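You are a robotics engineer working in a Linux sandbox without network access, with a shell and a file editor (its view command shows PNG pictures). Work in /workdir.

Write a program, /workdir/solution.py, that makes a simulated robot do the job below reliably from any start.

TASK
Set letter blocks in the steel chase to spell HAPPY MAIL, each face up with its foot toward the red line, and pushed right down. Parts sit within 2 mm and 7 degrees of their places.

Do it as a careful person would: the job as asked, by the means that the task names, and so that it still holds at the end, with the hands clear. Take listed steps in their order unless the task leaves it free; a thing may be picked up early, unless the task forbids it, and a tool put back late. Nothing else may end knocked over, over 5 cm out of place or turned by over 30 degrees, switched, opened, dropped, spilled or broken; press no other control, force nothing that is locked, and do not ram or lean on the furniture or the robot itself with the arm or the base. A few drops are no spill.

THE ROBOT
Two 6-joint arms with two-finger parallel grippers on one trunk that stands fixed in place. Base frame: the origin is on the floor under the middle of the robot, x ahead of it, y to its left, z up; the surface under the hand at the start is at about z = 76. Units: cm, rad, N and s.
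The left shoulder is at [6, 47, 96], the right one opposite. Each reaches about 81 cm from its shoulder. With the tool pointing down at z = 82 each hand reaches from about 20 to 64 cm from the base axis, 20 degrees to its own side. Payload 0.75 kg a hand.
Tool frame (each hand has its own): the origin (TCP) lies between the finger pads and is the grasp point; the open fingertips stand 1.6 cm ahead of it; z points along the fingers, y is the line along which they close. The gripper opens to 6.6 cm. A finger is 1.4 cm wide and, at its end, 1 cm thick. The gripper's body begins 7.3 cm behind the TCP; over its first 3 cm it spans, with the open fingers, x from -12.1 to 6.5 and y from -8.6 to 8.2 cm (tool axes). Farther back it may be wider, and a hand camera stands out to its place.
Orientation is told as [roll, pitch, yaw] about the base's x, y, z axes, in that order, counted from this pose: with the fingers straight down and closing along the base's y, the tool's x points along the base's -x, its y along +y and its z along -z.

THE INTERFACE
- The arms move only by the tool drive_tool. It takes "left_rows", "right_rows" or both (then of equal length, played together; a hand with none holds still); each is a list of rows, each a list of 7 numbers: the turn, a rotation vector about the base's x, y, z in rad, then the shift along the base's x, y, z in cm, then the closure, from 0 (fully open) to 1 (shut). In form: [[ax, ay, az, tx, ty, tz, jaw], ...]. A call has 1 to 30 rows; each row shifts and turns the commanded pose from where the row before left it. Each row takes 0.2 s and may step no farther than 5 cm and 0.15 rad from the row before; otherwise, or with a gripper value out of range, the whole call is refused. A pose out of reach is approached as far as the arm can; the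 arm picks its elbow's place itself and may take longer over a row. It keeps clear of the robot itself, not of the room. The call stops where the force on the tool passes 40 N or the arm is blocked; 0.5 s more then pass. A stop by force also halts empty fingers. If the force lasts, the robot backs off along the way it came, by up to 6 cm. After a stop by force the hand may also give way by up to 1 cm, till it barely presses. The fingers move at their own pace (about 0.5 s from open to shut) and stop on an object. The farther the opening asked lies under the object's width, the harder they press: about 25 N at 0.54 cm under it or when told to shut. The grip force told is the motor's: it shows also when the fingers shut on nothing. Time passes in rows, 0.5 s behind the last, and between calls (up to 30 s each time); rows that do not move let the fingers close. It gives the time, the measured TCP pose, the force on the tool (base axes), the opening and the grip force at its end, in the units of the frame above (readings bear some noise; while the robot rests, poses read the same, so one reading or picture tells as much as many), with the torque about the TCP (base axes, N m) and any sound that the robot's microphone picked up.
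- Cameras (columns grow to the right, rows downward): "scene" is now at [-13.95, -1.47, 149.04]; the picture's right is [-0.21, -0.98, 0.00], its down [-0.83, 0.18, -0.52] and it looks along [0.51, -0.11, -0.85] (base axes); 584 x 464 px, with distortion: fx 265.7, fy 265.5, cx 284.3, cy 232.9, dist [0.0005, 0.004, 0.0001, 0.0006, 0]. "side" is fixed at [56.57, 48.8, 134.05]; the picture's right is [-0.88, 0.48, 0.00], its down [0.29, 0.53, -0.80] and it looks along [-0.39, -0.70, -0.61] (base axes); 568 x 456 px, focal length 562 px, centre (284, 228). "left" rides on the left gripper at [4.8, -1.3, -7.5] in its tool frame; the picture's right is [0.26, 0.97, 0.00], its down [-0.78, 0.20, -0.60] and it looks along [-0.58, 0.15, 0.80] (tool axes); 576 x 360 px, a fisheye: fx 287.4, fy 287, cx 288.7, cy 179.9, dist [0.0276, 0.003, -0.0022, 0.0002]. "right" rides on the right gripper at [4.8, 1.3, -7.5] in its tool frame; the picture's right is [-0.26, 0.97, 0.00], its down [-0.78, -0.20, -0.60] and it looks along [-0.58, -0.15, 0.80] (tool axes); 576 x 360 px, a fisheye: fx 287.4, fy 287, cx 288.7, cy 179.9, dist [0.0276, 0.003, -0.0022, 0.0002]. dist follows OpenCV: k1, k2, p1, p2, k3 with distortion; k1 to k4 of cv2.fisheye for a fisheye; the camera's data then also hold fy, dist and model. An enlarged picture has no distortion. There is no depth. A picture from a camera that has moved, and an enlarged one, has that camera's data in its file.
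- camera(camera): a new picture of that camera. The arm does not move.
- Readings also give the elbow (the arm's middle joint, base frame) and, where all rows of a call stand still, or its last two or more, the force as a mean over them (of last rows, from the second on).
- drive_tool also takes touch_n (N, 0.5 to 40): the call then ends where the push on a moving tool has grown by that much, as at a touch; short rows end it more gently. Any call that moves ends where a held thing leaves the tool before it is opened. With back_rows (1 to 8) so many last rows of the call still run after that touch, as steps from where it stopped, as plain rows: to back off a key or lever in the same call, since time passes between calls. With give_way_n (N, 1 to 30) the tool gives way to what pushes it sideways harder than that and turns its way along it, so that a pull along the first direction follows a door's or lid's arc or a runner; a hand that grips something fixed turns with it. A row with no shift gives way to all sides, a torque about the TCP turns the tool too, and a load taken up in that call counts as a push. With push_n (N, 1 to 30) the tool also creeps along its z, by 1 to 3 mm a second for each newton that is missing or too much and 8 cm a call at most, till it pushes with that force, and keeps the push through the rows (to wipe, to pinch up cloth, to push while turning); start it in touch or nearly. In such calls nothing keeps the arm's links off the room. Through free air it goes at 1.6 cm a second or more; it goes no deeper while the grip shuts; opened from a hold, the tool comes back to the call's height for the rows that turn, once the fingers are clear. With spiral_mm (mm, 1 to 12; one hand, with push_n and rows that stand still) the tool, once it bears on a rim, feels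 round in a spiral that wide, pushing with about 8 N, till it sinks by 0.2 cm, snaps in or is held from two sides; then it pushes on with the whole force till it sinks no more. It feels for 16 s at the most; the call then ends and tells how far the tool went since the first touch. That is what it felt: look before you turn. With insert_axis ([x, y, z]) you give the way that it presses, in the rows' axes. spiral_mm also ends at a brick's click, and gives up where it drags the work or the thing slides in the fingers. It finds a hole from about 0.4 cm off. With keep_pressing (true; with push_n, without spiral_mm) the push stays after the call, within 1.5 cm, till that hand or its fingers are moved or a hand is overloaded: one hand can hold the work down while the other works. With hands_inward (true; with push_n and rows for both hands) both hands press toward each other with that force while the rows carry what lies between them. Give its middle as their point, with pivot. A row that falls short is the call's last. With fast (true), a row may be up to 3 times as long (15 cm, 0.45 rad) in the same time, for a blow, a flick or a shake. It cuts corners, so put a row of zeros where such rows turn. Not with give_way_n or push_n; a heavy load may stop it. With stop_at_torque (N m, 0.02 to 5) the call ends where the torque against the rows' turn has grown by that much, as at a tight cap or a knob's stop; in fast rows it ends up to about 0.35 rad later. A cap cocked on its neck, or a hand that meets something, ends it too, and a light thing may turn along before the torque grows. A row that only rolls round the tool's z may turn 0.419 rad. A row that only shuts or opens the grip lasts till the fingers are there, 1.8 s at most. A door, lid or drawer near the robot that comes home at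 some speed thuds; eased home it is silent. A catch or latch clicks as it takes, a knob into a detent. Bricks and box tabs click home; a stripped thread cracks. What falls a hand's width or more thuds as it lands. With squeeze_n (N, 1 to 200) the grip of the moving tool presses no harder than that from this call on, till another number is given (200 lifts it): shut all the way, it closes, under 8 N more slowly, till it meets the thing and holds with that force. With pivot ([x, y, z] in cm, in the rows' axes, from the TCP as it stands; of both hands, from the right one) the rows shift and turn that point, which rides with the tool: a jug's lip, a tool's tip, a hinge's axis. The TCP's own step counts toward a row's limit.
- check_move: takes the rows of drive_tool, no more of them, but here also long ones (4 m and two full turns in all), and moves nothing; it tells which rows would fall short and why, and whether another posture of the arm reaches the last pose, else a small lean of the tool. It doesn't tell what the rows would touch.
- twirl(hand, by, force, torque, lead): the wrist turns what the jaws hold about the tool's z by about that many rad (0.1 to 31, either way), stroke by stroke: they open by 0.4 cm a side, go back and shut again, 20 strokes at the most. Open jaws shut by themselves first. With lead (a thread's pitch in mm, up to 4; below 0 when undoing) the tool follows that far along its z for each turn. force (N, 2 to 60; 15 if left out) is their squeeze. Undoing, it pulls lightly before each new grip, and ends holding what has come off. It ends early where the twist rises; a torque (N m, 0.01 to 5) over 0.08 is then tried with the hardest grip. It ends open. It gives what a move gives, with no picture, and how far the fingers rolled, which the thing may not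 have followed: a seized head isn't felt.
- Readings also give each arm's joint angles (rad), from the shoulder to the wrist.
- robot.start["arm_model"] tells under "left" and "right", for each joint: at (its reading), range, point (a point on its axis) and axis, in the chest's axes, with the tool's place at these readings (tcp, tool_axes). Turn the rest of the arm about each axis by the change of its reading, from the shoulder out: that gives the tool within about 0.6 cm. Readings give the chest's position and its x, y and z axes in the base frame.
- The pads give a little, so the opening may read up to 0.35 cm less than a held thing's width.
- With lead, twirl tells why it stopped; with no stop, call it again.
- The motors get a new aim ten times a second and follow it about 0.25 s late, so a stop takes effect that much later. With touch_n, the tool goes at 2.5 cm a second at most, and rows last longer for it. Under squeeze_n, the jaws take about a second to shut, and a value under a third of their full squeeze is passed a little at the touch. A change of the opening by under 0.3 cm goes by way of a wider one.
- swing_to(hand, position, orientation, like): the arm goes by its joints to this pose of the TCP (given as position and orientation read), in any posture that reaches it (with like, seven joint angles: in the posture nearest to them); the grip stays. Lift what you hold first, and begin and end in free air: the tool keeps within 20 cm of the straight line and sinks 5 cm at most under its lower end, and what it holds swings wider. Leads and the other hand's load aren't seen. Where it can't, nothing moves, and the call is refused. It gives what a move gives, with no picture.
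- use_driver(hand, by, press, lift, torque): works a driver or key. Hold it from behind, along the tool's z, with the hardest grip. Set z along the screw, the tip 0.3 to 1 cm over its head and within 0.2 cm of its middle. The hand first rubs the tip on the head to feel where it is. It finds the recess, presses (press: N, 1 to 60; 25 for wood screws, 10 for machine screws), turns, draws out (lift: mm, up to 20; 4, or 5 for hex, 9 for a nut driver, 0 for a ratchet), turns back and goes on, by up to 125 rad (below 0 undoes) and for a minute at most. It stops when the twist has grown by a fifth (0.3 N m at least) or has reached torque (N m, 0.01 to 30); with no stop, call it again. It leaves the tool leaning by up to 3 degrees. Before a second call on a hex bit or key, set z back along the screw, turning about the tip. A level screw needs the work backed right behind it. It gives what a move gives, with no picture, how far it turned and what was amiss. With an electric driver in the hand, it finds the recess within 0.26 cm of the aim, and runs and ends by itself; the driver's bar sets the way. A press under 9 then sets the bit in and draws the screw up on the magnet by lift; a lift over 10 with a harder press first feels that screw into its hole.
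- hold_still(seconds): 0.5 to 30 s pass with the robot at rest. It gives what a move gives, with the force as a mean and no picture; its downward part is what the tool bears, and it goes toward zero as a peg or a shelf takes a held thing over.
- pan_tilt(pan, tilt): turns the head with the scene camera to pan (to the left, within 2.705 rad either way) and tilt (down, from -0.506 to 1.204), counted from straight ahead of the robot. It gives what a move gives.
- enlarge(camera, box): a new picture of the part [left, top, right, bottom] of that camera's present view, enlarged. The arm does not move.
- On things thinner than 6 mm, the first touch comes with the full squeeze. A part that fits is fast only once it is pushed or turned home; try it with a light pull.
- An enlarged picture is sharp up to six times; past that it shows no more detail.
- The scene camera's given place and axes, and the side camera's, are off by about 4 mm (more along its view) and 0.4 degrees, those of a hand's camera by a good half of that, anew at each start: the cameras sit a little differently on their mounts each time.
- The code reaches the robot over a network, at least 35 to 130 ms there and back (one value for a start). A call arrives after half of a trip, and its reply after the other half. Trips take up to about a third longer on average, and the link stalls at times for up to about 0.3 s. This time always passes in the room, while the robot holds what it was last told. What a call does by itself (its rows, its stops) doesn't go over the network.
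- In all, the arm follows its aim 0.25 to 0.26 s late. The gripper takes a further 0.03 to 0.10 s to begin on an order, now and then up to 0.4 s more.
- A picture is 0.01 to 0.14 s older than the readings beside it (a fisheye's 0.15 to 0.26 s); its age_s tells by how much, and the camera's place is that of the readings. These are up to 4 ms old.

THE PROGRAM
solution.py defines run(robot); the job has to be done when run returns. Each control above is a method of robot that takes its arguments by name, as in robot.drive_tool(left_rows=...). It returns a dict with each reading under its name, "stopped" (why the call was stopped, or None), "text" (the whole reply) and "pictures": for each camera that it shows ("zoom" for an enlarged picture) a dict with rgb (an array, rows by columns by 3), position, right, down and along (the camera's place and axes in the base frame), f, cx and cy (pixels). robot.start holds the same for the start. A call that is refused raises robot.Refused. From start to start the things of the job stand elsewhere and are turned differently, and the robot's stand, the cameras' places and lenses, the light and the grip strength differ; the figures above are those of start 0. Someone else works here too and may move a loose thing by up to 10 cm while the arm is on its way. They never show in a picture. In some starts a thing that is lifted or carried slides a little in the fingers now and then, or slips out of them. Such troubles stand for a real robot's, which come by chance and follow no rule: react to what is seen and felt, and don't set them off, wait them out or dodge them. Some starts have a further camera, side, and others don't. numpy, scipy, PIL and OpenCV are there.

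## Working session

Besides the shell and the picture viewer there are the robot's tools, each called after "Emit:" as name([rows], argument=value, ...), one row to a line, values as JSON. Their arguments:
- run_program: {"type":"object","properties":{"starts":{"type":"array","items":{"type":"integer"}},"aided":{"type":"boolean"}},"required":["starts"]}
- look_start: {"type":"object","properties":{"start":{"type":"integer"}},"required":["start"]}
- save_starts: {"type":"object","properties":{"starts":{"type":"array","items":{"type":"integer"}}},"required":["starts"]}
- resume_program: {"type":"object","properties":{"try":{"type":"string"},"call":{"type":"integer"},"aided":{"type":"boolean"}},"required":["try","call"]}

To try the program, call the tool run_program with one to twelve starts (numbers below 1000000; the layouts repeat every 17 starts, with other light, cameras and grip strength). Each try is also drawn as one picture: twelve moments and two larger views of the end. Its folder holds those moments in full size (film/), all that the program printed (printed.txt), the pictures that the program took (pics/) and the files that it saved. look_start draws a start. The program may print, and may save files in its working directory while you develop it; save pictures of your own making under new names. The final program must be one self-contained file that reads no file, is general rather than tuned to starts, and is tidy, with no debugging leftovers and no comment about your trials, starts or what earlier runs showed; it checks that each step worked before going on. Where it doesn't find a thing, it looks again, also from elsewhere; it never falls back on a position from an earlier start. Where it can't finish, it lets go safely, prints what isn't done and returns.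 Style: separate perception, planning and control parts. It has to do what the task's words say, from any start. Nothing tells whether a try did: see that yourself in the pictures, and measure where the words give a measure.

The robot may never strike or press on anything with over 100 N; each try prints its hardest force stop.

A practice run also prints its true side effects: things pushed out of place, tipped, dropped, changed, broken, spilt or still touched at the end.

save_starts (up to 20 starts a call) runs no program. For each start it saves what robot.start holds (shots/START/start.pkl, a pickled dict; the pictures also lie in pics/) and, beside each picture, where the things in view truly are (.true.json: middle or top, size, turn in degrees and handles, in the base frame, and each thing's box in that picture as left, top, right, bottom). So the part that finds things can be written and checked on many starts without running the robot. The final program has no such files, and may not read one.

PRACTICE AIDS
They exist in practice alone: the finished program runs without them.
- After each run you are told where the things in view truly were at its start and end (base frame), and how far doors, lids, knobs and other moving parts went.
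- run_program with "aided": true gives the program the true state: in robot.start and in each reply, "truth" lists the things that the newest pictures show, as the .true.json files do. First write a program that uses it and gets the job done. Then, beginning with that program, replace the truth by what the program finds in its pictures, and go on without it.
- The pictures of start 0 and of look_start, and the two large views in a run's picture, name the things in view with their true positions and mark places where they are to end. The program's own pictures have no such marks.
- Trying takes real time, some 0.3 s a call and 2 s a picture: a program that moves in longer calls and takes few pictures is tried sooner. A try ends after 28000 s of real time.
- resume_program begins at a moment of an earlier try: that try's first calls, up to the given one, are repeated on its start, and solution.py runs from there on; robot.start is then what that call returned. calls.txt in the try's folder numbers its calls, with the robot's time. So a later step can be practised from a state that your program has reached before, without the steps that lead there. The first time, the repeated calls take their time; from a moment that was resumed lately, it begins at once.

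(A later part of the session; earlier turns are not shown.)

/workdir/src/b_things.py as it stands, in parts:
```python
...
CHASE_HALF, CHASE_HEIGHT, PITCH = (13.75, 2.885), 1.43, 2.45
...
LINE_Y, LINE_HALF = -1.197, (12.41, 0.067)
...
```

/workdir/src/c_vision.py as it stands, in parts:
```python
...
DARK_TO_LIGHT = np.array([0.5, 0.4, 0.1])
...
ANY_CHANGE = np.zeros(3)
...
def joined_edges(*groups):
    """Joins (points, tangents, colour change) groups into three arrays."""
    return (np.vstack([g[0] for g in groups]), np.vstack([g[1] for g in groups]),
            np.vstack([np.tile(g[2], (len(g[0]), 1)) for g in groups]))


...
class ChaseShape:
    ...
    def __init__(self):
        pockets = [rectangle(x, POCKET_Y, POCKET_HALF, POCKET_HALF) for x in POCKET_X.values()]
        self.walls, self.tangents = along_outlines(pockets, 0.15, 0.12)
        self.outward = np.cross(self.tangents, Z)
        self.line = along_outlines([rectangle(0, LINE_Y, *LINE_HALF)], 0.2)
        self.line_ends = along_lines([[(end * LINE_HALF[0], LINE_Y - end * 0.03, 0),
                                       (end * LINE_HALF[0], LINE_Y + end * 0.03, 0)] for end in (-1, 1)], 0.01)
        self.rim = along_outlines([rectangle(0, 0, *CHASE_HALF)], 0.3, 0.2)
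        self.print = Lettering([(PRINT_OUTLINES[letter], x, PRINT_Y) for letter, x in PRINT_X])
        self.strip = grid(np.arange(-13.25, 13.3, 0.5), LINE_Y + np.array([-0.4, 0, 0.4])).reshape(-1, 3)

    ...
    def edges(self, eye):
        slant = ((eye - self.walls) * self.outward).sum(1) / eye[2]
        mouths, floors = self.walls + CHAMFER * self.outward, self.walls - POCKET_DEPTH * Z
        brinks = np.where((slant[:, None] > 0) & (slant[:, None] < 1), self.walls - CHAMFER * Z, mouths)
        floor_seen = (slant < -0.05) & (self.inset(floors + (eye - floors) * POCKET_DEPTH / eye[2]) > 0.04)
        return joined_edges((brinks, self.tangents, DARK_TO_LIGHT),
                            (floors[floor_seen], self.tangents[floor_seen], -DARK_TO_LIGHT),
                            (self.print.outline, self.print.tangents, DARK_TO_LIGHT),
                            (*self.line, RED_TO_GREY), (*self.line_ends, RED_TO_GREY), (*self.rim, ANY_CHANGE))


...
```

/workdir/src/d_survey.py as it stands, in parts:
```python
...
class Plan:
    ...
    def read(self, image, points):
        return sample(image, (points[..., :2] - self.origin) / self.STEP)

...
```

```bash
cd /workdir; cat dev/hooks.py dev/wrap.py dev/lib.py dev/e1.py dev/fits.py dev/belief.py dev/track.py dev/replay.py; ls runs/012_start0 | head; ls runs/012_start0/pics | head -5; ls runs/012_start0/pics | wc -l
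```

```text
def install(say):
    G=globals()
    def hook(cls,name,after=None,before=None):
        f=getattr(cls,name) if cls else G[name]
        def g(*a,**k):
            b=before(*a,**k) if before else None
            r=f(*a,**k)
            if after: after(r,b,*a,**k)
            return r
        if cls: setattr(cls,name,g)
        else: G[name]=g
    mm=lambda s:np.r_[s[:3]*10,np.degrees(s[3:])]
    last={}
    hook(None,'search',lambda r,b,*a,**k:last.update(match=r[1]))
    def fitted(r,b,view,shape,prior,spread,*a):
        n=[k for k,v in LETTERS.items() if v is shape] or [type(shape).__name__[:5]]
        say('   fit',n[0],'match %.2f sup %.2f'%(last['match'],r.support),'d',mm(step_to(prior,r.pose)),'sd',mm(np.sqrt(np.diag(spread))))
        if 'FITS' in G:
            import copy; v=copy.copy(view); v.clear=view.clear.astype(np.uint8); v.rgb=last.setdefault(id(view),(view.rgb.astype(np.uint8),view))[0]; view.tag=v.tag=getattr(view,'tag',len(FITS)); last.pop(id(view)); FITS.append((v,shape,prior,r))
    hook(None,'fit',fitted)
    hook(Job,'carry_out',before=lambda j,t:say('TRANSFER',t.block.letter,t.side,t.grip,t.slot,'%.1f'%t.cost,t.block.pose[:3,3]))
    hook(Job,'survey',lambda r,b,j:say('SURVEY chase',j.scene.chase[:3,3],'placed',{s:b.letter for s,b in j.scene.placed.items()},'loose',''.join(b.letter for b in j.scene.loose)))
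    hook(Job,'calibrate',lambda r,b,j,a:say('CALIB',a.side,a.eye.errors*np.r_[[57.3]*6,1e3,1e3,[1]*6,[57.3]*3]))
    hook(HandEye,'faces_foot',lambda r,b,*a:say('  foot as believed',r))
    hook(HandEye,'measure_hold',lambda r,b,e,v,l,h:r is not None and say('  hold change',mm(step_to(inverse(h),inverse(r)))))
    hook(HandEye,'sight',lambda r,b,e,v,s,p,*a:r is not None and s is not CHASE and say('  block moved',mm(step_to(p,r))))
    def went(r,b,a,pose,*x,**k):
        n=a.pose; say('    go',a.side[0],pose[:3,3],'off mm',(n-pose)[:3,3]*10,'deg',np.degrees(turn_of(n@inverse(pose))),'' if k.get('free',True) else 'CONTACT')
    hook(Arm,'go',went)
    hook(Arm,'settle',lambda r,b,*a:say('  settled %.2f mm'%(r*10),'trim',a[0].trim.ravel()*1e3))
    hook(Arm,'set_opening',lambda r,b,a,o:say('  opening',o,a.opening))
install(say)


# ---- development wrapper ----
_run = run
def run(robot):
    import pickle, time, traceback
    np.set_printoptions(precision=2, suppress=True, linewidth=220)
    calls = []; out = open('diag.txt', 'w')
    def say(*a): print('[%d]' % len(calls), *a, file=out, flush=True)
    def strip(r):
        r = dict(r); r['pictures'] = {k: {a: b for a, b in p.items() if a != 'rgb'} for k, p in r.get('pictures', {}).items()}; return r
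    class Proxy:
        Refused = robot.Refused; start = robot.start
        def __getattr__(self, name):
            def call(**kw):
                r = getattr(robot, name)(**kw); calls.append((name, kw, strip(r)))
                if r.get('stopped'): say('STOP', r['stopped'], r['text'][:200])
                return r
            return call
    exec(HOOKS, globals(), {'say': say})
    try: _run(Proxy())
    except Exception: traceback.print_exc(); say(traceback.format_exc())
    finally: pickle.dump((strip(robot.start), calls), open('log.pkl', 'wb'))
import sys,json,glob,pickle,time,os
from PIL import Image
for f in sorted(glob.glob('/workdir/src/[a-z]_*.py')): exec(compile(open(f).read(),f,'exec'))
np.set_printoptions(precision=3,suppress=True,linewidth=200)
def loadpic(f):
    d=json.load(open(f[:-4]+'.json')); d['rgb']=np.array(Image.open(f).convert('RGB')); return d
def sheet(ims,cols,name='/workdir/pics/a.png',sc=1):
    ims=[Image.fromarray(p if p.dtype==np.uint8 else np.clip(p,0,255).astype(np.uint8)).convert('RGB') for p in ims]
    ims=[i.resize((int(i.size[0]*sc),int(i.size[1]*sc)),Image.LANCZOS) for i in ims]
    w=max(i.size[0] for i in ims); h=max(i.size[1] for i in ims)
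    W=Image.new('RGB',(w*cols,h*((len(ims)+cols-1)//cols)))
    for j,i in enumerate(ims): W.paste(i,((j%cols)*w,(j//cols)*h))
    W.save(name)
def overlay(view,items,gamma=.7,mask=True):
    im=(255*(view.rgb/255.)**gamma).astype(np.uint8).copy()
    if mask:
        e=cv2.morphologyEx(view.clear,cv2.MORPH_GRADIENT,np.ones((2,2)))>0; im[e]=(80,80,255)
    for shape,pose in items:
        P,T,C=shape.edges(inverse(pose)[:3,3]); u=view.project(carry(pose,P))
        for (x,y),c in zip(np.round(u).astype(int),C):
            if 0<=x<im.shape[1]-1 and 0<=y<im.shape[0]-1: im[y:y+2,x:x+2]=(0,255,0) if c.any() else (255,255,0)
    return im
def crop(view,items,centre,half=100,sc=4,gamma=.6):
    x0,y0=(np.array(centre)-half).astype(int); M=np.array([[sc,0,-x0*sc],[0,sc,-y0*sc]],float)
    im=cv2.warpAffine((255*(view.rgb/255.)**gamma).astype(np.uint8),M,(2*half*sc,)*2,flags=cv2.INTER_CUBIC)
    for shape,pose,col in items:
        P,T,C=shape.edges(inverse(pose)[:3,3]); u=(view.project(carry(pose,P))-[x0,y0])*sc
        for x,y in np.round(u).astype(int): cv2.circle(im,(int(x),int(y)),1,col,-1)
    return im
def asview(d):
    v=View.__new__(View); v.__dict__.update(d); v.rgb=v.rgb.astype(np.float32); v.clear=v.clear.astype(np.float32); return v
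# held block relative to the chase from single pictures, against the truth
exec(open('/workdir/dev/lib.py').read())
np.set_printoptions(precision=1,sign=' ')
def cases(ds):
    for d in ds:
        F=pickle.load(open(d+'/fits.pkl','rb'))
        for a,b in zip(F,F[1:]):
            if b['name']=='ChaseShape' and a['call']==b['call'] and b['held'] and a['name'] in LETTERS:
                ch=[t for t in b['truth'] if 'chase' in t['name']][0]; C=frame((*ch['centre'][:2],77.43),np.radians(ch['yaw'])*Z)
                bel=carry(inverse(b['pose'])@a['pose'],-1.165*Z)
                p=min([carry(inverse(C),t['centre']) for t in b['truth'] if t['name']=='letter %s block'%a['name'].lower()],key=lambda p:np.linalg.norm(p-bel))
                yield d,a,b,p
def wide(b):
    return b['spread']+variances((.2,.12,.15),0)
if __name__=='__main__':
    out=[]; rng=np.random.default_rng(1)
    for d,a,b,p in cases(sys.argv[1:]):
        va,vb=asview(a['view']),asview(b['view']); t0=time.time()
        h=recognise(va,LETTERS[a['name']],a['prior'],a['spread']); sp=wide(b)
        if h is None: continue
        prior=b['prior']; 
        guess,match=search(vb,CHASE.patterns(inverse(prior)[:3,3]),prior,sp,900); c=fit(vb,CHASE,prior,sp,guess,CHASE.SLACK)
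        e=lambda c:(p-carry(inverse(c)@h.pose,-1.165*Z))*10
        out.append(np.r_[e(c.pose),e(guess)]); eye=inverse(c.pose)[:3,3]
        print(d[-7:],b['call'],b['side'][0],a['name'],'x %5.1f z %.1f eye %5.1f'%(p[0],p[2]-1.165,eye[0]),'old',e(b['pose']),'search',e(guess),'new',e(c.pose),'m %.2f s %.2f %.1fs'%(match,c.support,time.time()-t0),flush=True)
    out=np.array(out); np.set_printoptions(precision=2); print(out.mean(0),out.std(0))
# python3 dev/fits.py runs/X  -> caches all fits (view, shape name, prior, sighting, call no, truth) in runs/X/fits.pkl, using the run's own code
import sys,pickle,glob,os
import numpy as np
from PIL import Image
d=sys.argv[1]
exec(open(d+'/solution.py').read().split('HOOKS = ')[0])
exec(open('/workdir/dev/replay.py').read().split('\n',1)[1].split('def replay')[0])
R=Fake(d); j=Job(R); out=[]
f0=fit
def fit(view,shape,prior,spread,*a):
    r=f0(view,shape,prior,spread,*a)
    n=([k for k,v in LETTERS.items() if v is shape] or [type(shape).__name__])[0]
    v=dict(view.__dict__); v['rgb']=view.__dict__.setdefault('_u8',view.rgb.astype(np.uint8)); v['clear']=view.clear.astype(np.uint8); v.pop('_u8',None)
    side='left' if R.calls[R.i-1][1].get('camera')=='left' else 'right'
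    out.append(dict(call=R.i,name=n,view=v,prior=prior,spread=spread,pose=r.pose,info=r.information,support=r.support,side=side,mount=j.eyes[side].mount,told=j.eyes[side].told_mount,truth=R.calls[R.i-1][2].get('truth'),opening=j.arms[side].opening,held=j.arms[side].holds_block()))
    return r
try: j.run()
except End: pass
pickle.dump(out,open(d+'/fits.pkl','wb'))
# replay with the run's own solution.py; believed vs true held block pose relative to the chase
import sys,pickle,glob,os
import numpy as np
from PIL import Image
d=sys.argv[1]
src=open(d+'/solution.py').read().split('HOOKS = ')[0]
exec(src)
exec(open('/workdir/dev/replay.py').read().split('\n',1)[1].split('def replay')[0])
R=Fake(d); j=Job(R); state={}; rows=[]
np.set_printoptions(precision=1,suppress=True,linewidth=200,sign=' ')
mh=HandEye.measure_hold
def measure_hold(e,view,letter,hold):
    r=mh(e,view,letter,hold); state.update(hold=r,letter=letter,eye=e); return r
HandEye.measure_hold=measure_hold
def report(tag):
    if state.get('hold') is None: return
    arm=[a for a in j.arms.values() if a.eye is state['eye']][0]
    if not arm.holds_block(): state.clear(); return
    tr=R.calls[R.i-1][2].get('truth',[])
    b=inverse(j.scene.chase)@arm.pose@inverse(state['hold'])@frame((0,0,-1.166))
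    ch=[t for t in tr if 'chase' in t['name']]
    if not ch: return
    C=frame((*ch[0]['centre'][:2],77.43),np.radians(ch[0]['yaw'])*Z)
    c=[(np.linalg.norm(carry(inverse(C),t['centre'])-b[:3,3]),t) for t in tr if t['name']=='letter %s block'%state['letter'].lower()]
    if not c: return
    t=min(c,key=lambda x:x[0])[1]; p=carry(inverse(C),t['centre'])
    print(R.i,tag,arm.side[0],state['letter'],'z %.1f'%(p[2]-1.166),'true-believed mm',(p-b[:3,3])*10,'tilt',t['tilt'],'%.0f'%np.degrees(np.arccos(b[2,2])),'F',np.array(R.calls[R.i-1][2].get(arm.side+'_force',[])),flush=True)
go=Arm.go
def go2(a,*x,**k): go(a,*x,**k); report('go  ' if k.get('free',True) else 'PUSH')
Arm.go=go2
fc=Job.find_chase
def fc2(*x,**k): fc(*x,**k); report('LOOK')
Job.find_chase=fc2
try: j.run()
except End: pass
import pickle,sys,numpy as np
s,c=pickle.load(open(sys.argv[1]+'/log.pkl','rb')); a,b=int(sys.argv[2]),int(sys.argv[3]); last={}
for i,(n,k,r) in enumerate(c):
    ch=[]
    cur={(t['name'],tuple(t['centre']),t.get('yaw'),t.get('tilt')) for t in r.get('truth',[]) if 'block' in t['name'] or 'chase' in t['name'] or 'tray' in t['name']}
    new=[x for x in cur if x not in last]; last.update(dict.fromkeys(cur))
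    side='left' if 'left_rows' in k or k.get('hand')=='left' else 'right'
    if a<=i+1<=b and (new or len(sys.argv)>4): print(i+1,n,side[0],r.get(side+'_position'),r.get(side+'_opening'),[(x[0].replace('letter ','').replace(' block',''),)+x[1:] for x in new],r.get('stopped') or '', r.get('sound',''))
exec(open('/workdir/dev/lib.py').read())
FITS=[]
class End(BaseException): pass
class Fake:
    class Refused(Exception): pass
    def __init__(s,d,upto=10**9):
        s.d=d; s.start,s.calls=pickle.load(open(d+'/log.pkl','rb')); s.i=0; s.upto=upto; s.files=sorted([f for f in glob.glob(d+'/pics/*.png') if '/000_' not in f],key=lambda f:int(os.path.basename(f).split('_')[0])); s.fill(s.start,0)
    def fill(s,r,i):
        for k,p in r['pictures'].items(): p['rgb']=np.array(Image.open(s.files.pop(0) if i else f'{s.d}/pics/000_{k}.png').convert('RGB'))
        return r
    def __getattr__(s,name):
        def call(**kw):
            if s.i>=min(len(s.calls),s.upto): raise End
            n,k,r=s.calls[s.i]; s.i+=1
            if n!=name: print('diverged at',s.i,n,name); raise End
            return s.fill(dict(r,pictures={a:dict(b) for a,b in r['pictures'].items()}),s.i)
        return call
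def replay(d,upto=10**9,quiet=False):
    R=Fake(d,upto); np.set_printoptions(precision=2)
    exec(open('/workdir/dev/hooks.py').read(),globals(),{'say':lambda *a:quiet or print('[%d]'%R.i,*a)})
    j=Job(R)
    try: j.run()
    except End: pass
    return j
def show_fits(F,cols=3,sc=1):
    ims=[];last=None
    for v,s,p,r in F:
        if v.tag==last: items.append((s,r.pose)); ims[-1]=overlay(v,items)
        else: items=[(s,r.pose)]; ims.append(overlay(v,items))
        last=v.tag
    sheet(ims,cols,sc=sc)
if __name__=='__main__':
    j=replay(sys.argv[1],int(sys.argv[2]) if len(sys.argv)>2 else 10**9,quiet=True); show_fits(FITS[-int(sys.argv[3]) if len(sys.argv)>3 else -9:])
calls.txt
diag.txt
film
film.png
fits.pkl
log.pkl
pics
printed.txt
solution.py
000_left.json
000_left.png
000_right.json
000_right.png
000_scene.json
154
```

View /workdir/start0/pics/000_scene.png

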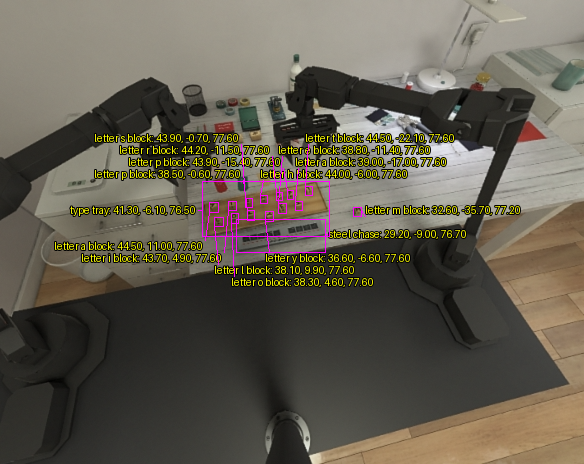

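```bash
cd /workdir; cat dev/e2.py; python3 dev/e1.py runs/012_start0 runs/012_start5 runs/012_start14 2>&1 | cut -c1-170
```

```text
__name__='x'; exec(open('/workdir/dev/e1.py').read())
ims=[]
for d,a,b,p in cases([sys.argv[1]]):
    if str(b['call']) not in sys.argv[2:]: continue
    vb=asview(b['view']); sp=wide(b); prior=b['prior']
    guess,match=search(vb,CHASE.patterns(inverse(prior)[:3,3]),prior,sp,900); c=fit(vb,CHASE,prior,sp,guess,CHASE.SLACK)
    ims.append(overlay(vb,[(CHASE,c.pose)],gamma=.6))
sheet(ims,3,sc=1.1)
_start0 31 r H x -11.2 z 2.1 eye -15.2 old [-0.  -0.  -1.7] search [-0.9 -1.1 -0.5] new [-0.2  0.9 -1.3] m 0.88 s 0.76 0.6s
_start0 34 r H x -10.9 z 0.4 eye -15.1 old [-0.2 -0.1 -0.2] search [ 1.  -2.1 -1.8] new [-0.3  0.5  1.1] m 0.84 s 0.67 0.6s
_start0 40 r H x -10.9 z 1.7 eye -15.0 old [-0.2  0.6 -0.3] search [-1.7 -1.9  0.1] new [-0.3  0.5  0.3] m 0.85 s 0.78 0.6s
_start0 42 r H x -10.9 z 0.8 eye -15.7 old [-0.3  0.3 -0. ] search [-0.4 -0.5  0.4] new [-0.3  0.4  0.3] m 0.85 s 0.74 0.5s
_start0 53 r H x -11.0 z 1.5 eye -15.9 old [ 0.9 -0.2  0.9] search [ 0.4 -0.7  1.2] new [ 0.6 -0.1  1.6] m 0.90 s 0.73 0.5s
_start0 57 r H x -10.9 z 0.6 eye -15.8 old [-0.1 -0.2 -1.3] search [-0.5 -1.6 -2.3] new [ 0.3  0.1 -2.3] m 0.86 s 0.74 0.5s
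_start0 64 r H x -11.0 z 1.4 eye -15.8 old [ 0.   0.6  0.1] search [-0.3 -0.4  0.9] new [-0.2  0.3  1. ] m 0.89 s 0.73 0.6s
_start0 68 r H x -10.9 z 0.7 eye -15.7 old [-0.2 -0.   0. ] search [-0.3 -1.2  0.4] new [-0.2  0.   0.3] m 0.85 s 0.78 0.5s
_start0 103 l A x  -8.6 z 2.1 eye  -4.0 old [ 0.3 -0.7 -0.6] search [ 0.5 -0.1  1.4] new [ 0.5 -0.1 -0.3] m 0.84 s 0.81 0.6s
_start0 105 l A x  -8.6 z 0.7 eye  -4.0 old [ 0.1 -0.3 -0.3] search [ 0.2 -0.9  0.7] new [ 0.2 -0.2  0. ] m 0.83 s 0.82 0.6s
_start0 124 r P x  -6.3 z 2.1 eye  -1.9 old [-1.3 -0.3  0.2] search [-1.3  0.1  1.6] new [-1.2  0.   0.8] m 0.88 s 0.91 0.6s
_start0 126 r P x  -6.2 z 0.6 eye  -1.8 old [-0.6  0.3 -1.2] search [-0.9  0.9 -2.5] new [-0.4  0.5 -0.4] m 0.83 s 0.92 0.6s
_start0 146 r P x  -3.7 z 2.0 eye  -0.6 old [ 0.  -0.2 -2.3] search [-0.  -0.3 -0.7] new [ 0.2 -0.2 -1.7] m 0.88 s 0.94 0.6s
_start0 148 r P x  -3.5 z 0.5 eye  -0.4 old [ 0.4 -0.5 -1.8] search [ 0.2  0.1 -4.4] new [ 0.5 -0.4 -1.1] m 0.81 s 0.94 0.6s
_start0 175 r Y x  -1.2 z 2.1 eye   3.0 old [ 0.3 -1.  -2.8] search [-0.3 -2.5 -5. ] new [ 0.5 -0.7 -2.1] m 0.87 s 0.92 0.6s
_start0 178 r Y x  -1.1 z 0.4 eye   3.1 old [ 0.   0.7 -0.8] search [ 0.1  1.4 -7.9] new [ 0.2  0.9 -0.1] m 0.74 s 0.97 0.6s
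_start0 204 r M x   3.7 z 1.8 eye  -0.5 old [ 0.4 -0.4 -0.8] search [ 0.6 -1.4 -3.7] new [ 0.7  0.3 -1. ] m 0.88 s 0.88 0.7s
_start0 206 r M x   3.9 z 0.6 eye  -0.3 old [ 0.1 -0.1 -0.7] search [ 1.  -1.3 -2.4] new [ 0.3  0.2 -0.6] m 0.90 s 0.84 0.7s
_start0 225 r A x   6.4 z 2.0 eye  10.6 old [ 0.3 -0.4 -2.3] search [ 0.6 -0.4 -0.6] new [ 0.4 -0.1 -1.9] m 0.88 s 0.79 0.7s
_start0 227 r A x   6.3 z 0.4 eye  10.6 old [ 0.6 -0.5 -2. ] search [-1.   0.3 -0.6] new [-0.1 -0.1 -1.1] m 0.84 s 0.78 0.7s
_start0 256 r I x   8.5 z 2.5 eye  16.1 old [ 0.2 -1.4 -4.4] search [ 1.8 -0.3 -2.8] new [ 0.4 -0.9 -3.9] m 0.94 s 0.83 0.7s
_start0 259 r I x   8.7 z 0.1 eye  16.2 old [ 0.6  0.5 -0.7] search [ 0.9  0.9 -2.2] new [ 1.1  0.9  0.5] m 0.81 s 0.71 0.6s
_start0 295 r I x   8.2 z 2.4 eye  15.7 old [ 0.9 -2.7 -4.5] search [ 3.1 -2.5 -2.9] new [ 1.1 -2.5 -4.1] m 0.94 s 0.88 0.5s
_start0 297 r I x   8.7 z 0.3 eye  16.2 old [ 0.3 -0.6 -0.8] search [ 0.7 -0.1 -2. ] new [ 0.7 -0.2  0.1] m 0.85 s 0.74 0.5s
_start0 325 l L x -11.4 z 2.0 eye -15.8 old [-4.6  1.3 -0.8] search [-4.8  2.6 -3.4] new [-3.6  1.  -0.4] m 0.65 s 0.42 0.6s
_start0 331 l L x -11.6 z 0.6 eye -15.9 old [-3.2  0.4 -2.1] search [-4.7 -0.1 -4.9] new [-3.4  0.6 -0.8] m 0.48 s 0.42 0.5s
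_start0 361 r L x  10.9 z 1.9 eye  15.2 old [ 0.5 -1.1 -3.2] search [ 2.8 -0.9 -1.9] new [ 0.6 -0.7 -2.5] m 0.47 s 0.75 0.5s
_start0 364 r L x  11.2 z 0.5 eye  15.2 old [ 0.7 -0.9 -0.8] search [ 2.2 -0.7 -3.5] new [ 2.5 -0.8  0.1] m 0.37 s 0.45 0.5s
_start5 37 l H x -10.8 z 2.3 eye  -8.8 old [ 0.2 -0.8 -1.8] search [ 1.  -1.1 -0.5] new [-0.7  0.6  0.9] m 0.85 s 0.82 0.6s
_start5 39 l H x -11.1 z 0.5 eye  -9.0 old [-0.5  0.1 -0.6] search [ 0.5  0.1  0.2] new [-0.2  0.1 -0.8] m 0.80 s 0.62 0.6s
_start5 58 l A x  -8.5 z 2.1 eye  -4.0 old [-0.3  0.3 -0.7] search [ 0.   0.2  0.4] new [-0.1  1.  -0.6] m 0.82 s 0.76 0.6s
_start5 61 l A x  -8.5 z 0.7 eye  -3.9 old [ 1.1  0.1  0.4] search [ 1.3  0.   0.9] new [ 1.2  0.1  0.9] m 0.81 s 0.77 0.6s
_start5 94 l P x  -6.3 z 1.8 eye  -1.7 old [ 0.9 -0.3 -1.6] search [ 0.3 -0.3 -0.6] new [ 0.3 -0.3 -1.5] m 0.82 s 0.77 0.6s
_start5 96 l P x  -6.1 z 0.5 eye  -1.5 old [ 1.3  0.2 -0.5] search [ 1.1 -0.1 -0.4] new [ 0.9 -0.1 -0.1] m 0.81 s 0.80 0.6s
_start5 134 r P x  -3.6 z 2.5 eye  -5.4 old [ 0.4 -1.1 -1.2] search [ 0.8 -1.3 -0.3] new [ 0.3 -0.8 -0.3] m 0.90 s 0.93 0.6s
_start5 136 r P x  -3.7 z 0.5 eye  -5.5 old [-0.3 -0.3 -1.4] search [-1.2 -0.1  1.7] new [-0.4  0.  -0.1] m 0.90 s 0.90 0.6s
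_start5 166 l P x  -3.7 z 2.0 eye   0.9 old [ 0.9 -0.3  0.4] search [-0.2  0.5  0.9] new [ 0.1  0.1  0.3] m 0.82 s 0.85 0.6s
_start5 168 l P x  -3.4 z 0.6 eye   1.1 old [ 1.6 -0.5 -0.4] search [ 2.8  0.1  1.7] new [ 0.8 -0.3 -0.2] m 0.79 s 0.83 0.6s
_start5 179 l P x  -3.3 z 1.9 eye   1.4 old [ 1.1 -0.2  1.7] search [-0.2 -2.2 -1.5] new [ 0.3 -0.2  2.2] m 0.84 s 0.85 0.6s
_start5 189 l P x  -3.3 z 0.8 eye   1.9 old [ 0.9 -0.9 -0.3] search [ 2.3  0.2  2.2] new [ 0.  -0.7  0. ] m 0.83 s 0.82 0.6s
_start5 217 l Y x  -1.2 z 2.2 eye   2.2 old [-0.1 -0.8 -0.7] search [ 0.4 -0.7  1. ] new [-0.2 -0.5 -0.3] m 0.81 s 0.81 0.6s
_start5 221 l Y x  -1.2 z 0.3 eye   2.3 old [-1.9 -0.2 -2.4] search [-1.   0.6 -6.1] new [-1.8 -0.1 -1.8] m 0.76 s 0.87 0.6s
_start5 263 r M x   1.4 z 2.2 eye   0.1 old [ 0.8 -0.4 -0.6] search [ 0.5 -1.6 -0.7] new [ 0.6 -0.7 -0.3] m 0.74 s 0.99 0.8s
_start5 266 r M x   1.3 z 0.6 eye   0.1 old [ 0.8  0.2  0.3] search [-0.6 -1.5  1.3] new [-0.1 -0.2  1.1] m 0.60 s 0.99 0.8s
_start5 289 r M x   3.9 z 2.1 eye  -0.4 old [ 0.  -1.  -1.3] search [-1.9 -0.3  0.4] new [ 0.3 -0.1 -1.4] m 0.93 s 0.82 0.7s
_start5 291 r M x   3.7 z 0.6 eye  -0.7 old [-0.4 -0.5  0.5] search [-2.  -1.5  1.1] new [-0.1 -0.2  0.7] m 0.94 s 0.82 0.6s
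_start5 315 r A x   6.2 z 2.2 eye  10.5 old [ 3.  -0.8 -0.5] search [-0.  -0.3 -0.4] new [-0.1 -0.3 -0. ] m 0.83 s 0.75 0.5s
_start5 318 r A x   6.3 z 0.6 eye  10.7 old [ 2.5 -0.6  0.2] search [-1.3  0.   1.3] new [ 0.2 -0.2  0.8] m 0.80 s 0.77 0.5s
start14 30 r H x -11.3 z 2.2 eye -15.3 old [ 0.7 -0.6 -2.6] search [ 0.  -2.8 -2.6] new [ 0.4  0.2 -2.2] m 0.96 s 0.73 0.6s
start14 32 r H x -10.8 z 0.5 eye -14.9 old [ 1.1 -0.2 -1.4] search [ 2.1 -2.  -2.7] new [ 0.9  0.  -0.9] m 0.93 s 0.69 0.5s
start14 74 l A x  -8.5 z 2.2 eye  -4.0 old [ 2.9 -0.5  0. ] search [ 0.6  0.3  2.5] new [-0.3  0.4 -0.1] m 0.87 s 0.78 0.6s
start14 77 l A x  -8.2 z 0.7 eye  -3.6 old [ 3.6 -0.2  0.3] search [ 0.8  0.1  2.5] new [ 0.2  0.2  0.4] m 0.86 s 0.75 0.6s
start14 85 l A x  -8.2 z 1.6 eye  -3.6 old [ 3.8 -0.6  1.6] search [ 1.  -0.6  2. ] new [ 0.4 -0.1  1.7] m 0.87 s 0.77 0.6s
start14 91 l A x  -8.2 z 0.8 eye  -3.6 old [ 3.9  0.4  2.2] search [ 2.  -0.1  1.8] new [ 0.5  0.8  2.6] m 0.87 s 0.76 0.6s
start14 95 l A x  -8.2 z 1.8 eye  -3.6 old [ 4.1 -0.9  1.2] search [ 1.6 -0.4  3.6] new [ 0.4 -0.2  0.9] m 0.88 s 0.85 0.6s
start14 99 l A x  -8.2 z 0.8 eye  -3.6 old [ 5.2 -0.3  1.5] search [ 3.5  1.   0.7] new [ 1.8  0.1  1.7] m 0.87 s 0.85 0.6s
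start14 110 l A x  -7.9 z 2.0 eye  -3.4 old [ 4.  -1.2  1.8] search [ 1.7 -0.8  1.9] new [ 0.5 -0.5  1.6] m 0.89 s 0.82 0.6s
start14 112 l A x  -8.2 z 0.8 eye  -3.4 old [ 4.3 -0.9  0.6] search [ 2.1 -0.4  0.9] new [ 0.4 -0.3 -0.8] m 0.87 s 0.82 0.6s
start14 163 r A x  -8.6 z 1.7 eye  -4.3 old [ 0.3 -0.9 -2.1] search [ 0.3 -0.1 -1.4] new [ 0.2 -0.2 -1.5] m 0.91 s 0.94 0.6s
start14 166 r A x  -8.5 z 0.4 eye  -4.1 old [ 0.1  1.4 -0.2] search [-0.3  2.  -2.9] new [-0.6  1.4  1.7] m 0.86 s 0.93 0.6s
start14 199 r P x  -6.0 z 2.2 eye  -1.9 old [ 0.3 -0.9 -2.1] search [ 0.6  0.2 -1. ] new [ 0.4 -0.6 -1.6] m 0.91 s 0.99 0.6s
start14 201 r P x  -5.9 z 0.3 eye  -1.8 old [ 0.1 -0.6 -2.3] search [-0.5  1.1 -5.9] new [ 0.3 -0.5 -1.5] m 0.85 s 0.98 0.7s
start14 235 r P x  -6.2 z 2.0 eye  -2.1 old [ 0.5 -0.6 -3.4] search [ 0.4 -1.1 -0.2] new [ 0.5 -0.2 -2.9] m 0.78 s 0.90 0.7s
start14 245 r P x  -6.6 z 1.9 eye  -2.3 old [-0.7  1.2 -3. ] search [-0.9 -2.4  0.3] new [ 0.1 -0.3  0.5] m 0.76 s 0.91 0.6s
[ 0.12 -0.04 -0.32  0.26 -0.47 -0.73] [ 0.89  0.57  1.36  1.5   1.06  2.34]
```

```bash
cd /workdir; python3 dev/e2.py runs/012_start0 34 126 259 331 361 364
```

```text
(no output)
```

View /workdir/pics/a.png

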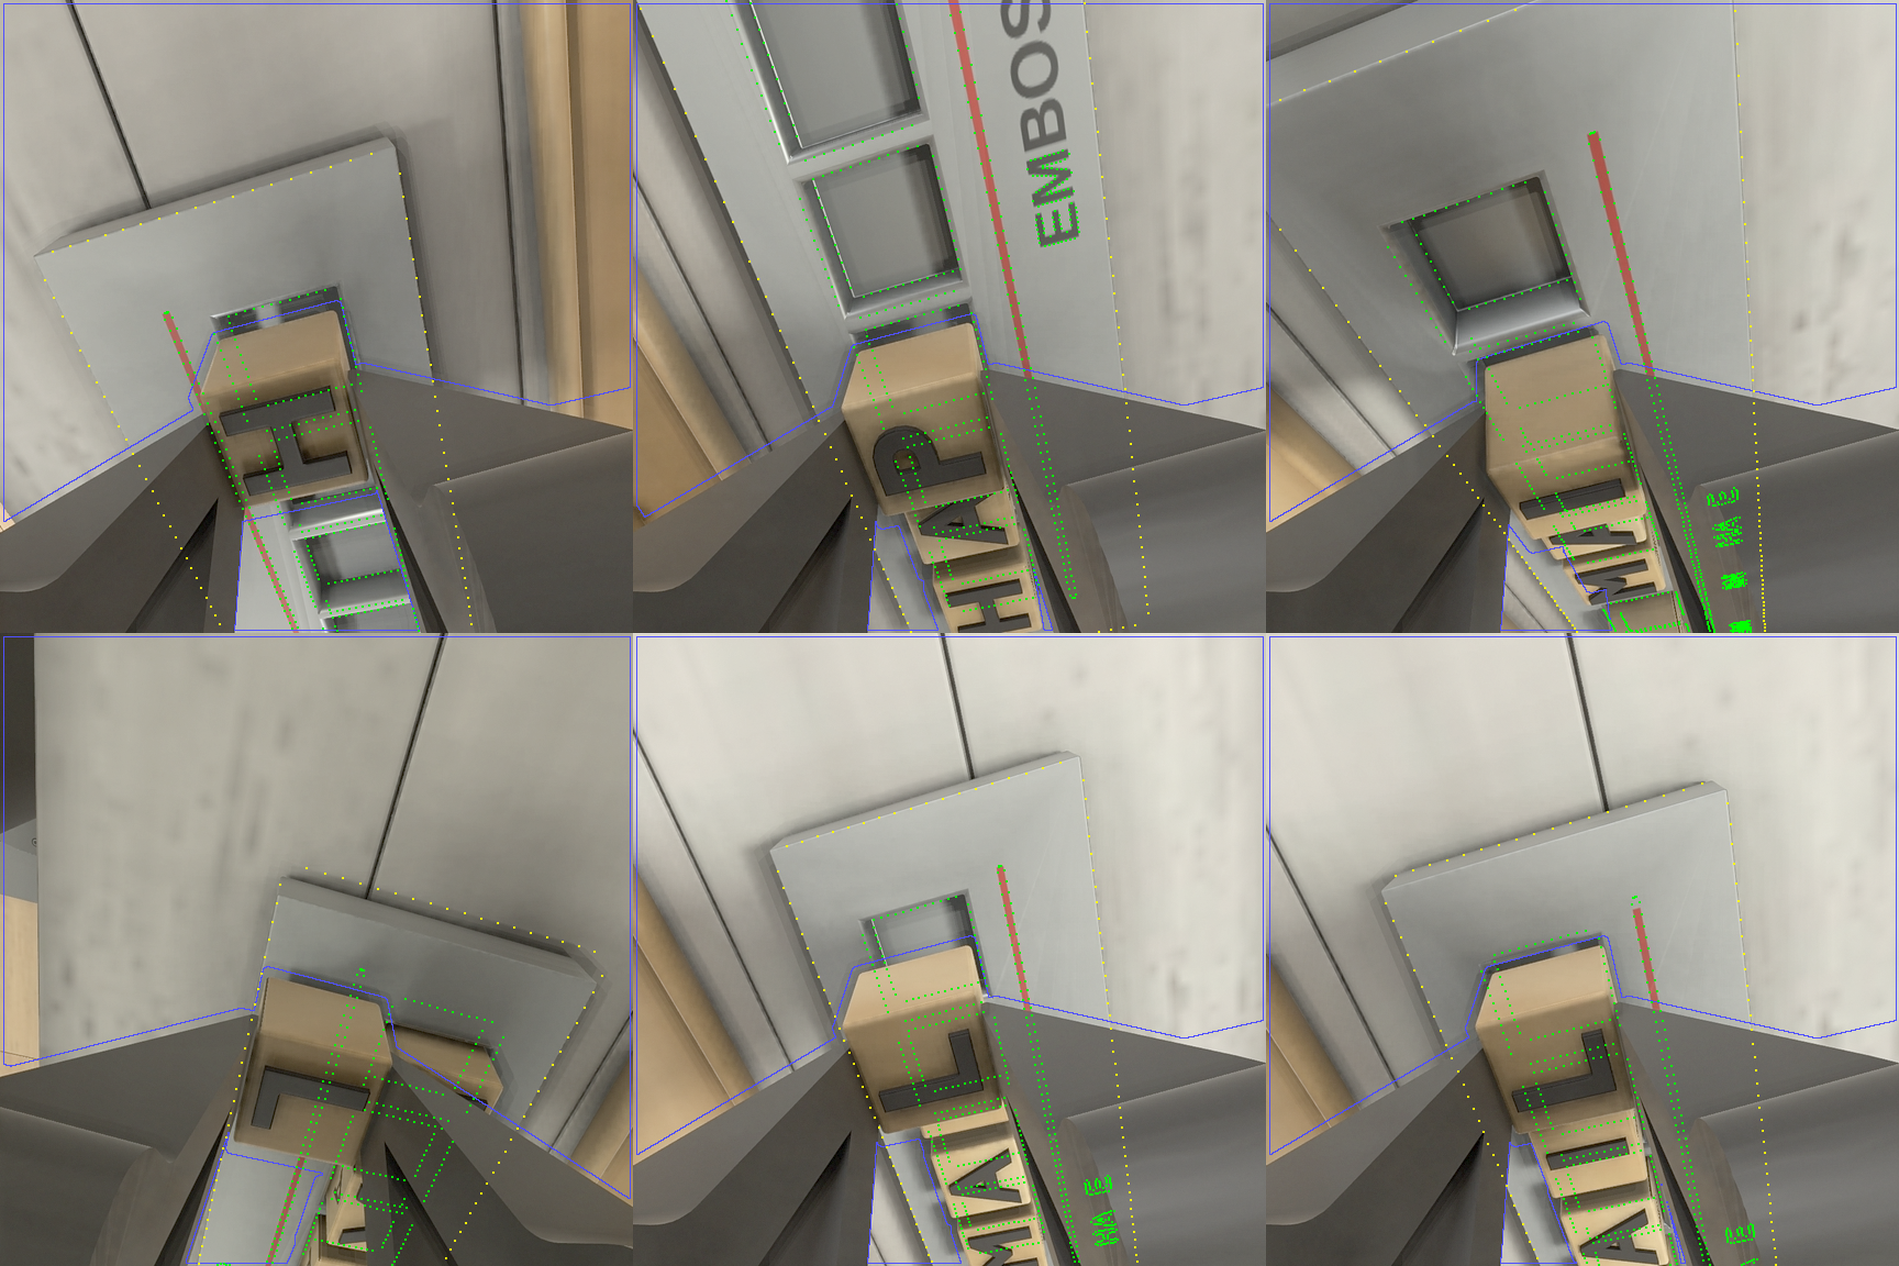

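```bash
cd /workdir; python3 - <<'E'
import re
p='src/c_vision.py'; s=open(p).read()
s=s.replace("(end * LINE_HALF[0], LINE_Y + end * 0.03, 0)] for end in (-1, 1)], 0.01)","(end * LINE_HALF[0], LINE_Y + end * 0.03, 0)] for end in (-1, 1)], 0.002)")
s=s.replace("""        return joined_edges((brinks, self.tangents, DARK_TO_LIGHT),
""","""        rim, along_rim = self.rim
        foot_seen = ((eye - rim) * np.cross(along_rim, Z)).sum(1) > 0.1 * eye[2]
        return joined_edges((brinks, self.tangents, DARK_TO_LIGHT),
                            (rim[foot_seen] - CHASE_HEIGHT * Z, along_rim[foot_seen], ANY_CHANGE),
""")
open(p,'w').write(s)
E
python3 dev/e1.py runs/012_start0 runs/012_start5 runs/012_start14 2>&1 | awk '{print}' | sed 's/old.*new/new/' | cut -c1-170 | awk '/eye -1[0-9]|eye  1[0-9]|^\[/'
```

```text
_start0 31 r H x -11.2 z 2.1 eye -15.2 new [-0.1  0.9 -1.3] m 0.88 s 0.78 0.9s
_start0 34 r H x -10.9 z 0.4 eye -15.0 new [-0.3  0.7  1. ] m 0.84 s 0.73 0.8s
_start0 40 r H x -10.9 z 1.7 eye -15.1 new [-0.2  0.5  0.3] m 0.85 s 0.78 0.8s
_start0 42 r H x -10.9 z 0.8 eye -15.7 new [-0.1  0.5  0. ] m 0.85 s 0.74 0.8s
_start0 53 r H x -11.0 z 1.5 eye -15.9 new [ 0.7 -0.1  1.3] m 0.90 s 0.73 0.8s
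_start0 57 r H x -10.9 z 0.6 eye -15.8 new [ 0.4  0.2 -2.6] m 0.86 s 0.73 0.7s
_start0 64 r H x -11.0 z 1.4 eye -15.8 new [-0.1  0.4  0.8] m 0.89 s 0.73 0.7s
_start0 68 r H x -10.9 z 0.7 eye -15.7 new [-0.1  0.1  0.1] m 0.85 s 0.79 0.7s
_start0 225 r A x   6.4 z 2.0 eye  10.6 new [ 0.4 -0.1 -1.9] m 0.88 s 0.79 0.9s
_start0 227 r A x   6.3 z 0.4 eye  10.6 new [-0.1 -0.1 -1.1] m 0.84 s 0.78 0.9s
_start0 256 r I x   8.5 z 2.5 eye  16.2 new [ 0.1 -0.6 -3.8] m 0.94 s 0.86 0.9s
_start0 259 r I x   8.7 z 0.1 eye  16.2 new [ 1.1  0.9  0.5] m 0.81 s 0.76 0.8s
_start0 295 r I x   8.2 z 2.4 eye  15.7 new [ 1.1 -2.5 -4.1] m 0.94 s 0.88 0.8s
_start0 297 r I x   8.7 z 0.3 eye  16.2 new [ 0.7 -0.1  0.1] m 0.85 s 0.78 0.8s
_start0 325 l L x -11.4 z 2.0 eye -16.1 new [-1.9  1.  -0.5] m 0.65 s 0.42 0.8s
_start0 331 l L x -11.6 z 0.6 eye -15.9 new [-3.4  0.5 -0.8] m 0.48 s 0.31 0.8s
_start0 361 r L x  10.9 z 1.9 eye  15.1 new [ 0.6 -0.4 -2.3] m 0.47 s 0.82 0.8s
_start0 364 r L x  11.2 z 0.5 eye  15.5 new [ 0.5 -0.8  0.1] m 0.37 s 1.00 0.7s
_start5 315 r A x   6.2 z 2.2 eye  10.5 new [-0.1 -0.3 -0. ] m 0.83 s 0.75 0.7s
_start5 318 r A x   6.3 z 0.6 eye  10.7 new [ 0.2 -0.2  0.8] m 0.80 s 0.77 0.8s
start14 30 r H x -11.3 z 2.2 eye -15.3 new [ 0.5  0.2 -2.3] m 0.96 s 0.75 0.8s
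start14 32 r H x -10.8 z 0.5 eye -14.9 new [ 1.   0.1 -0.9] m 0.93 s 0.70 0.7s
[ 0.13 -0.03 -0.35  0.26 -0.47 -0.73] [ 0.74  0.58  1.35  1.5   1.06  2.34]
```

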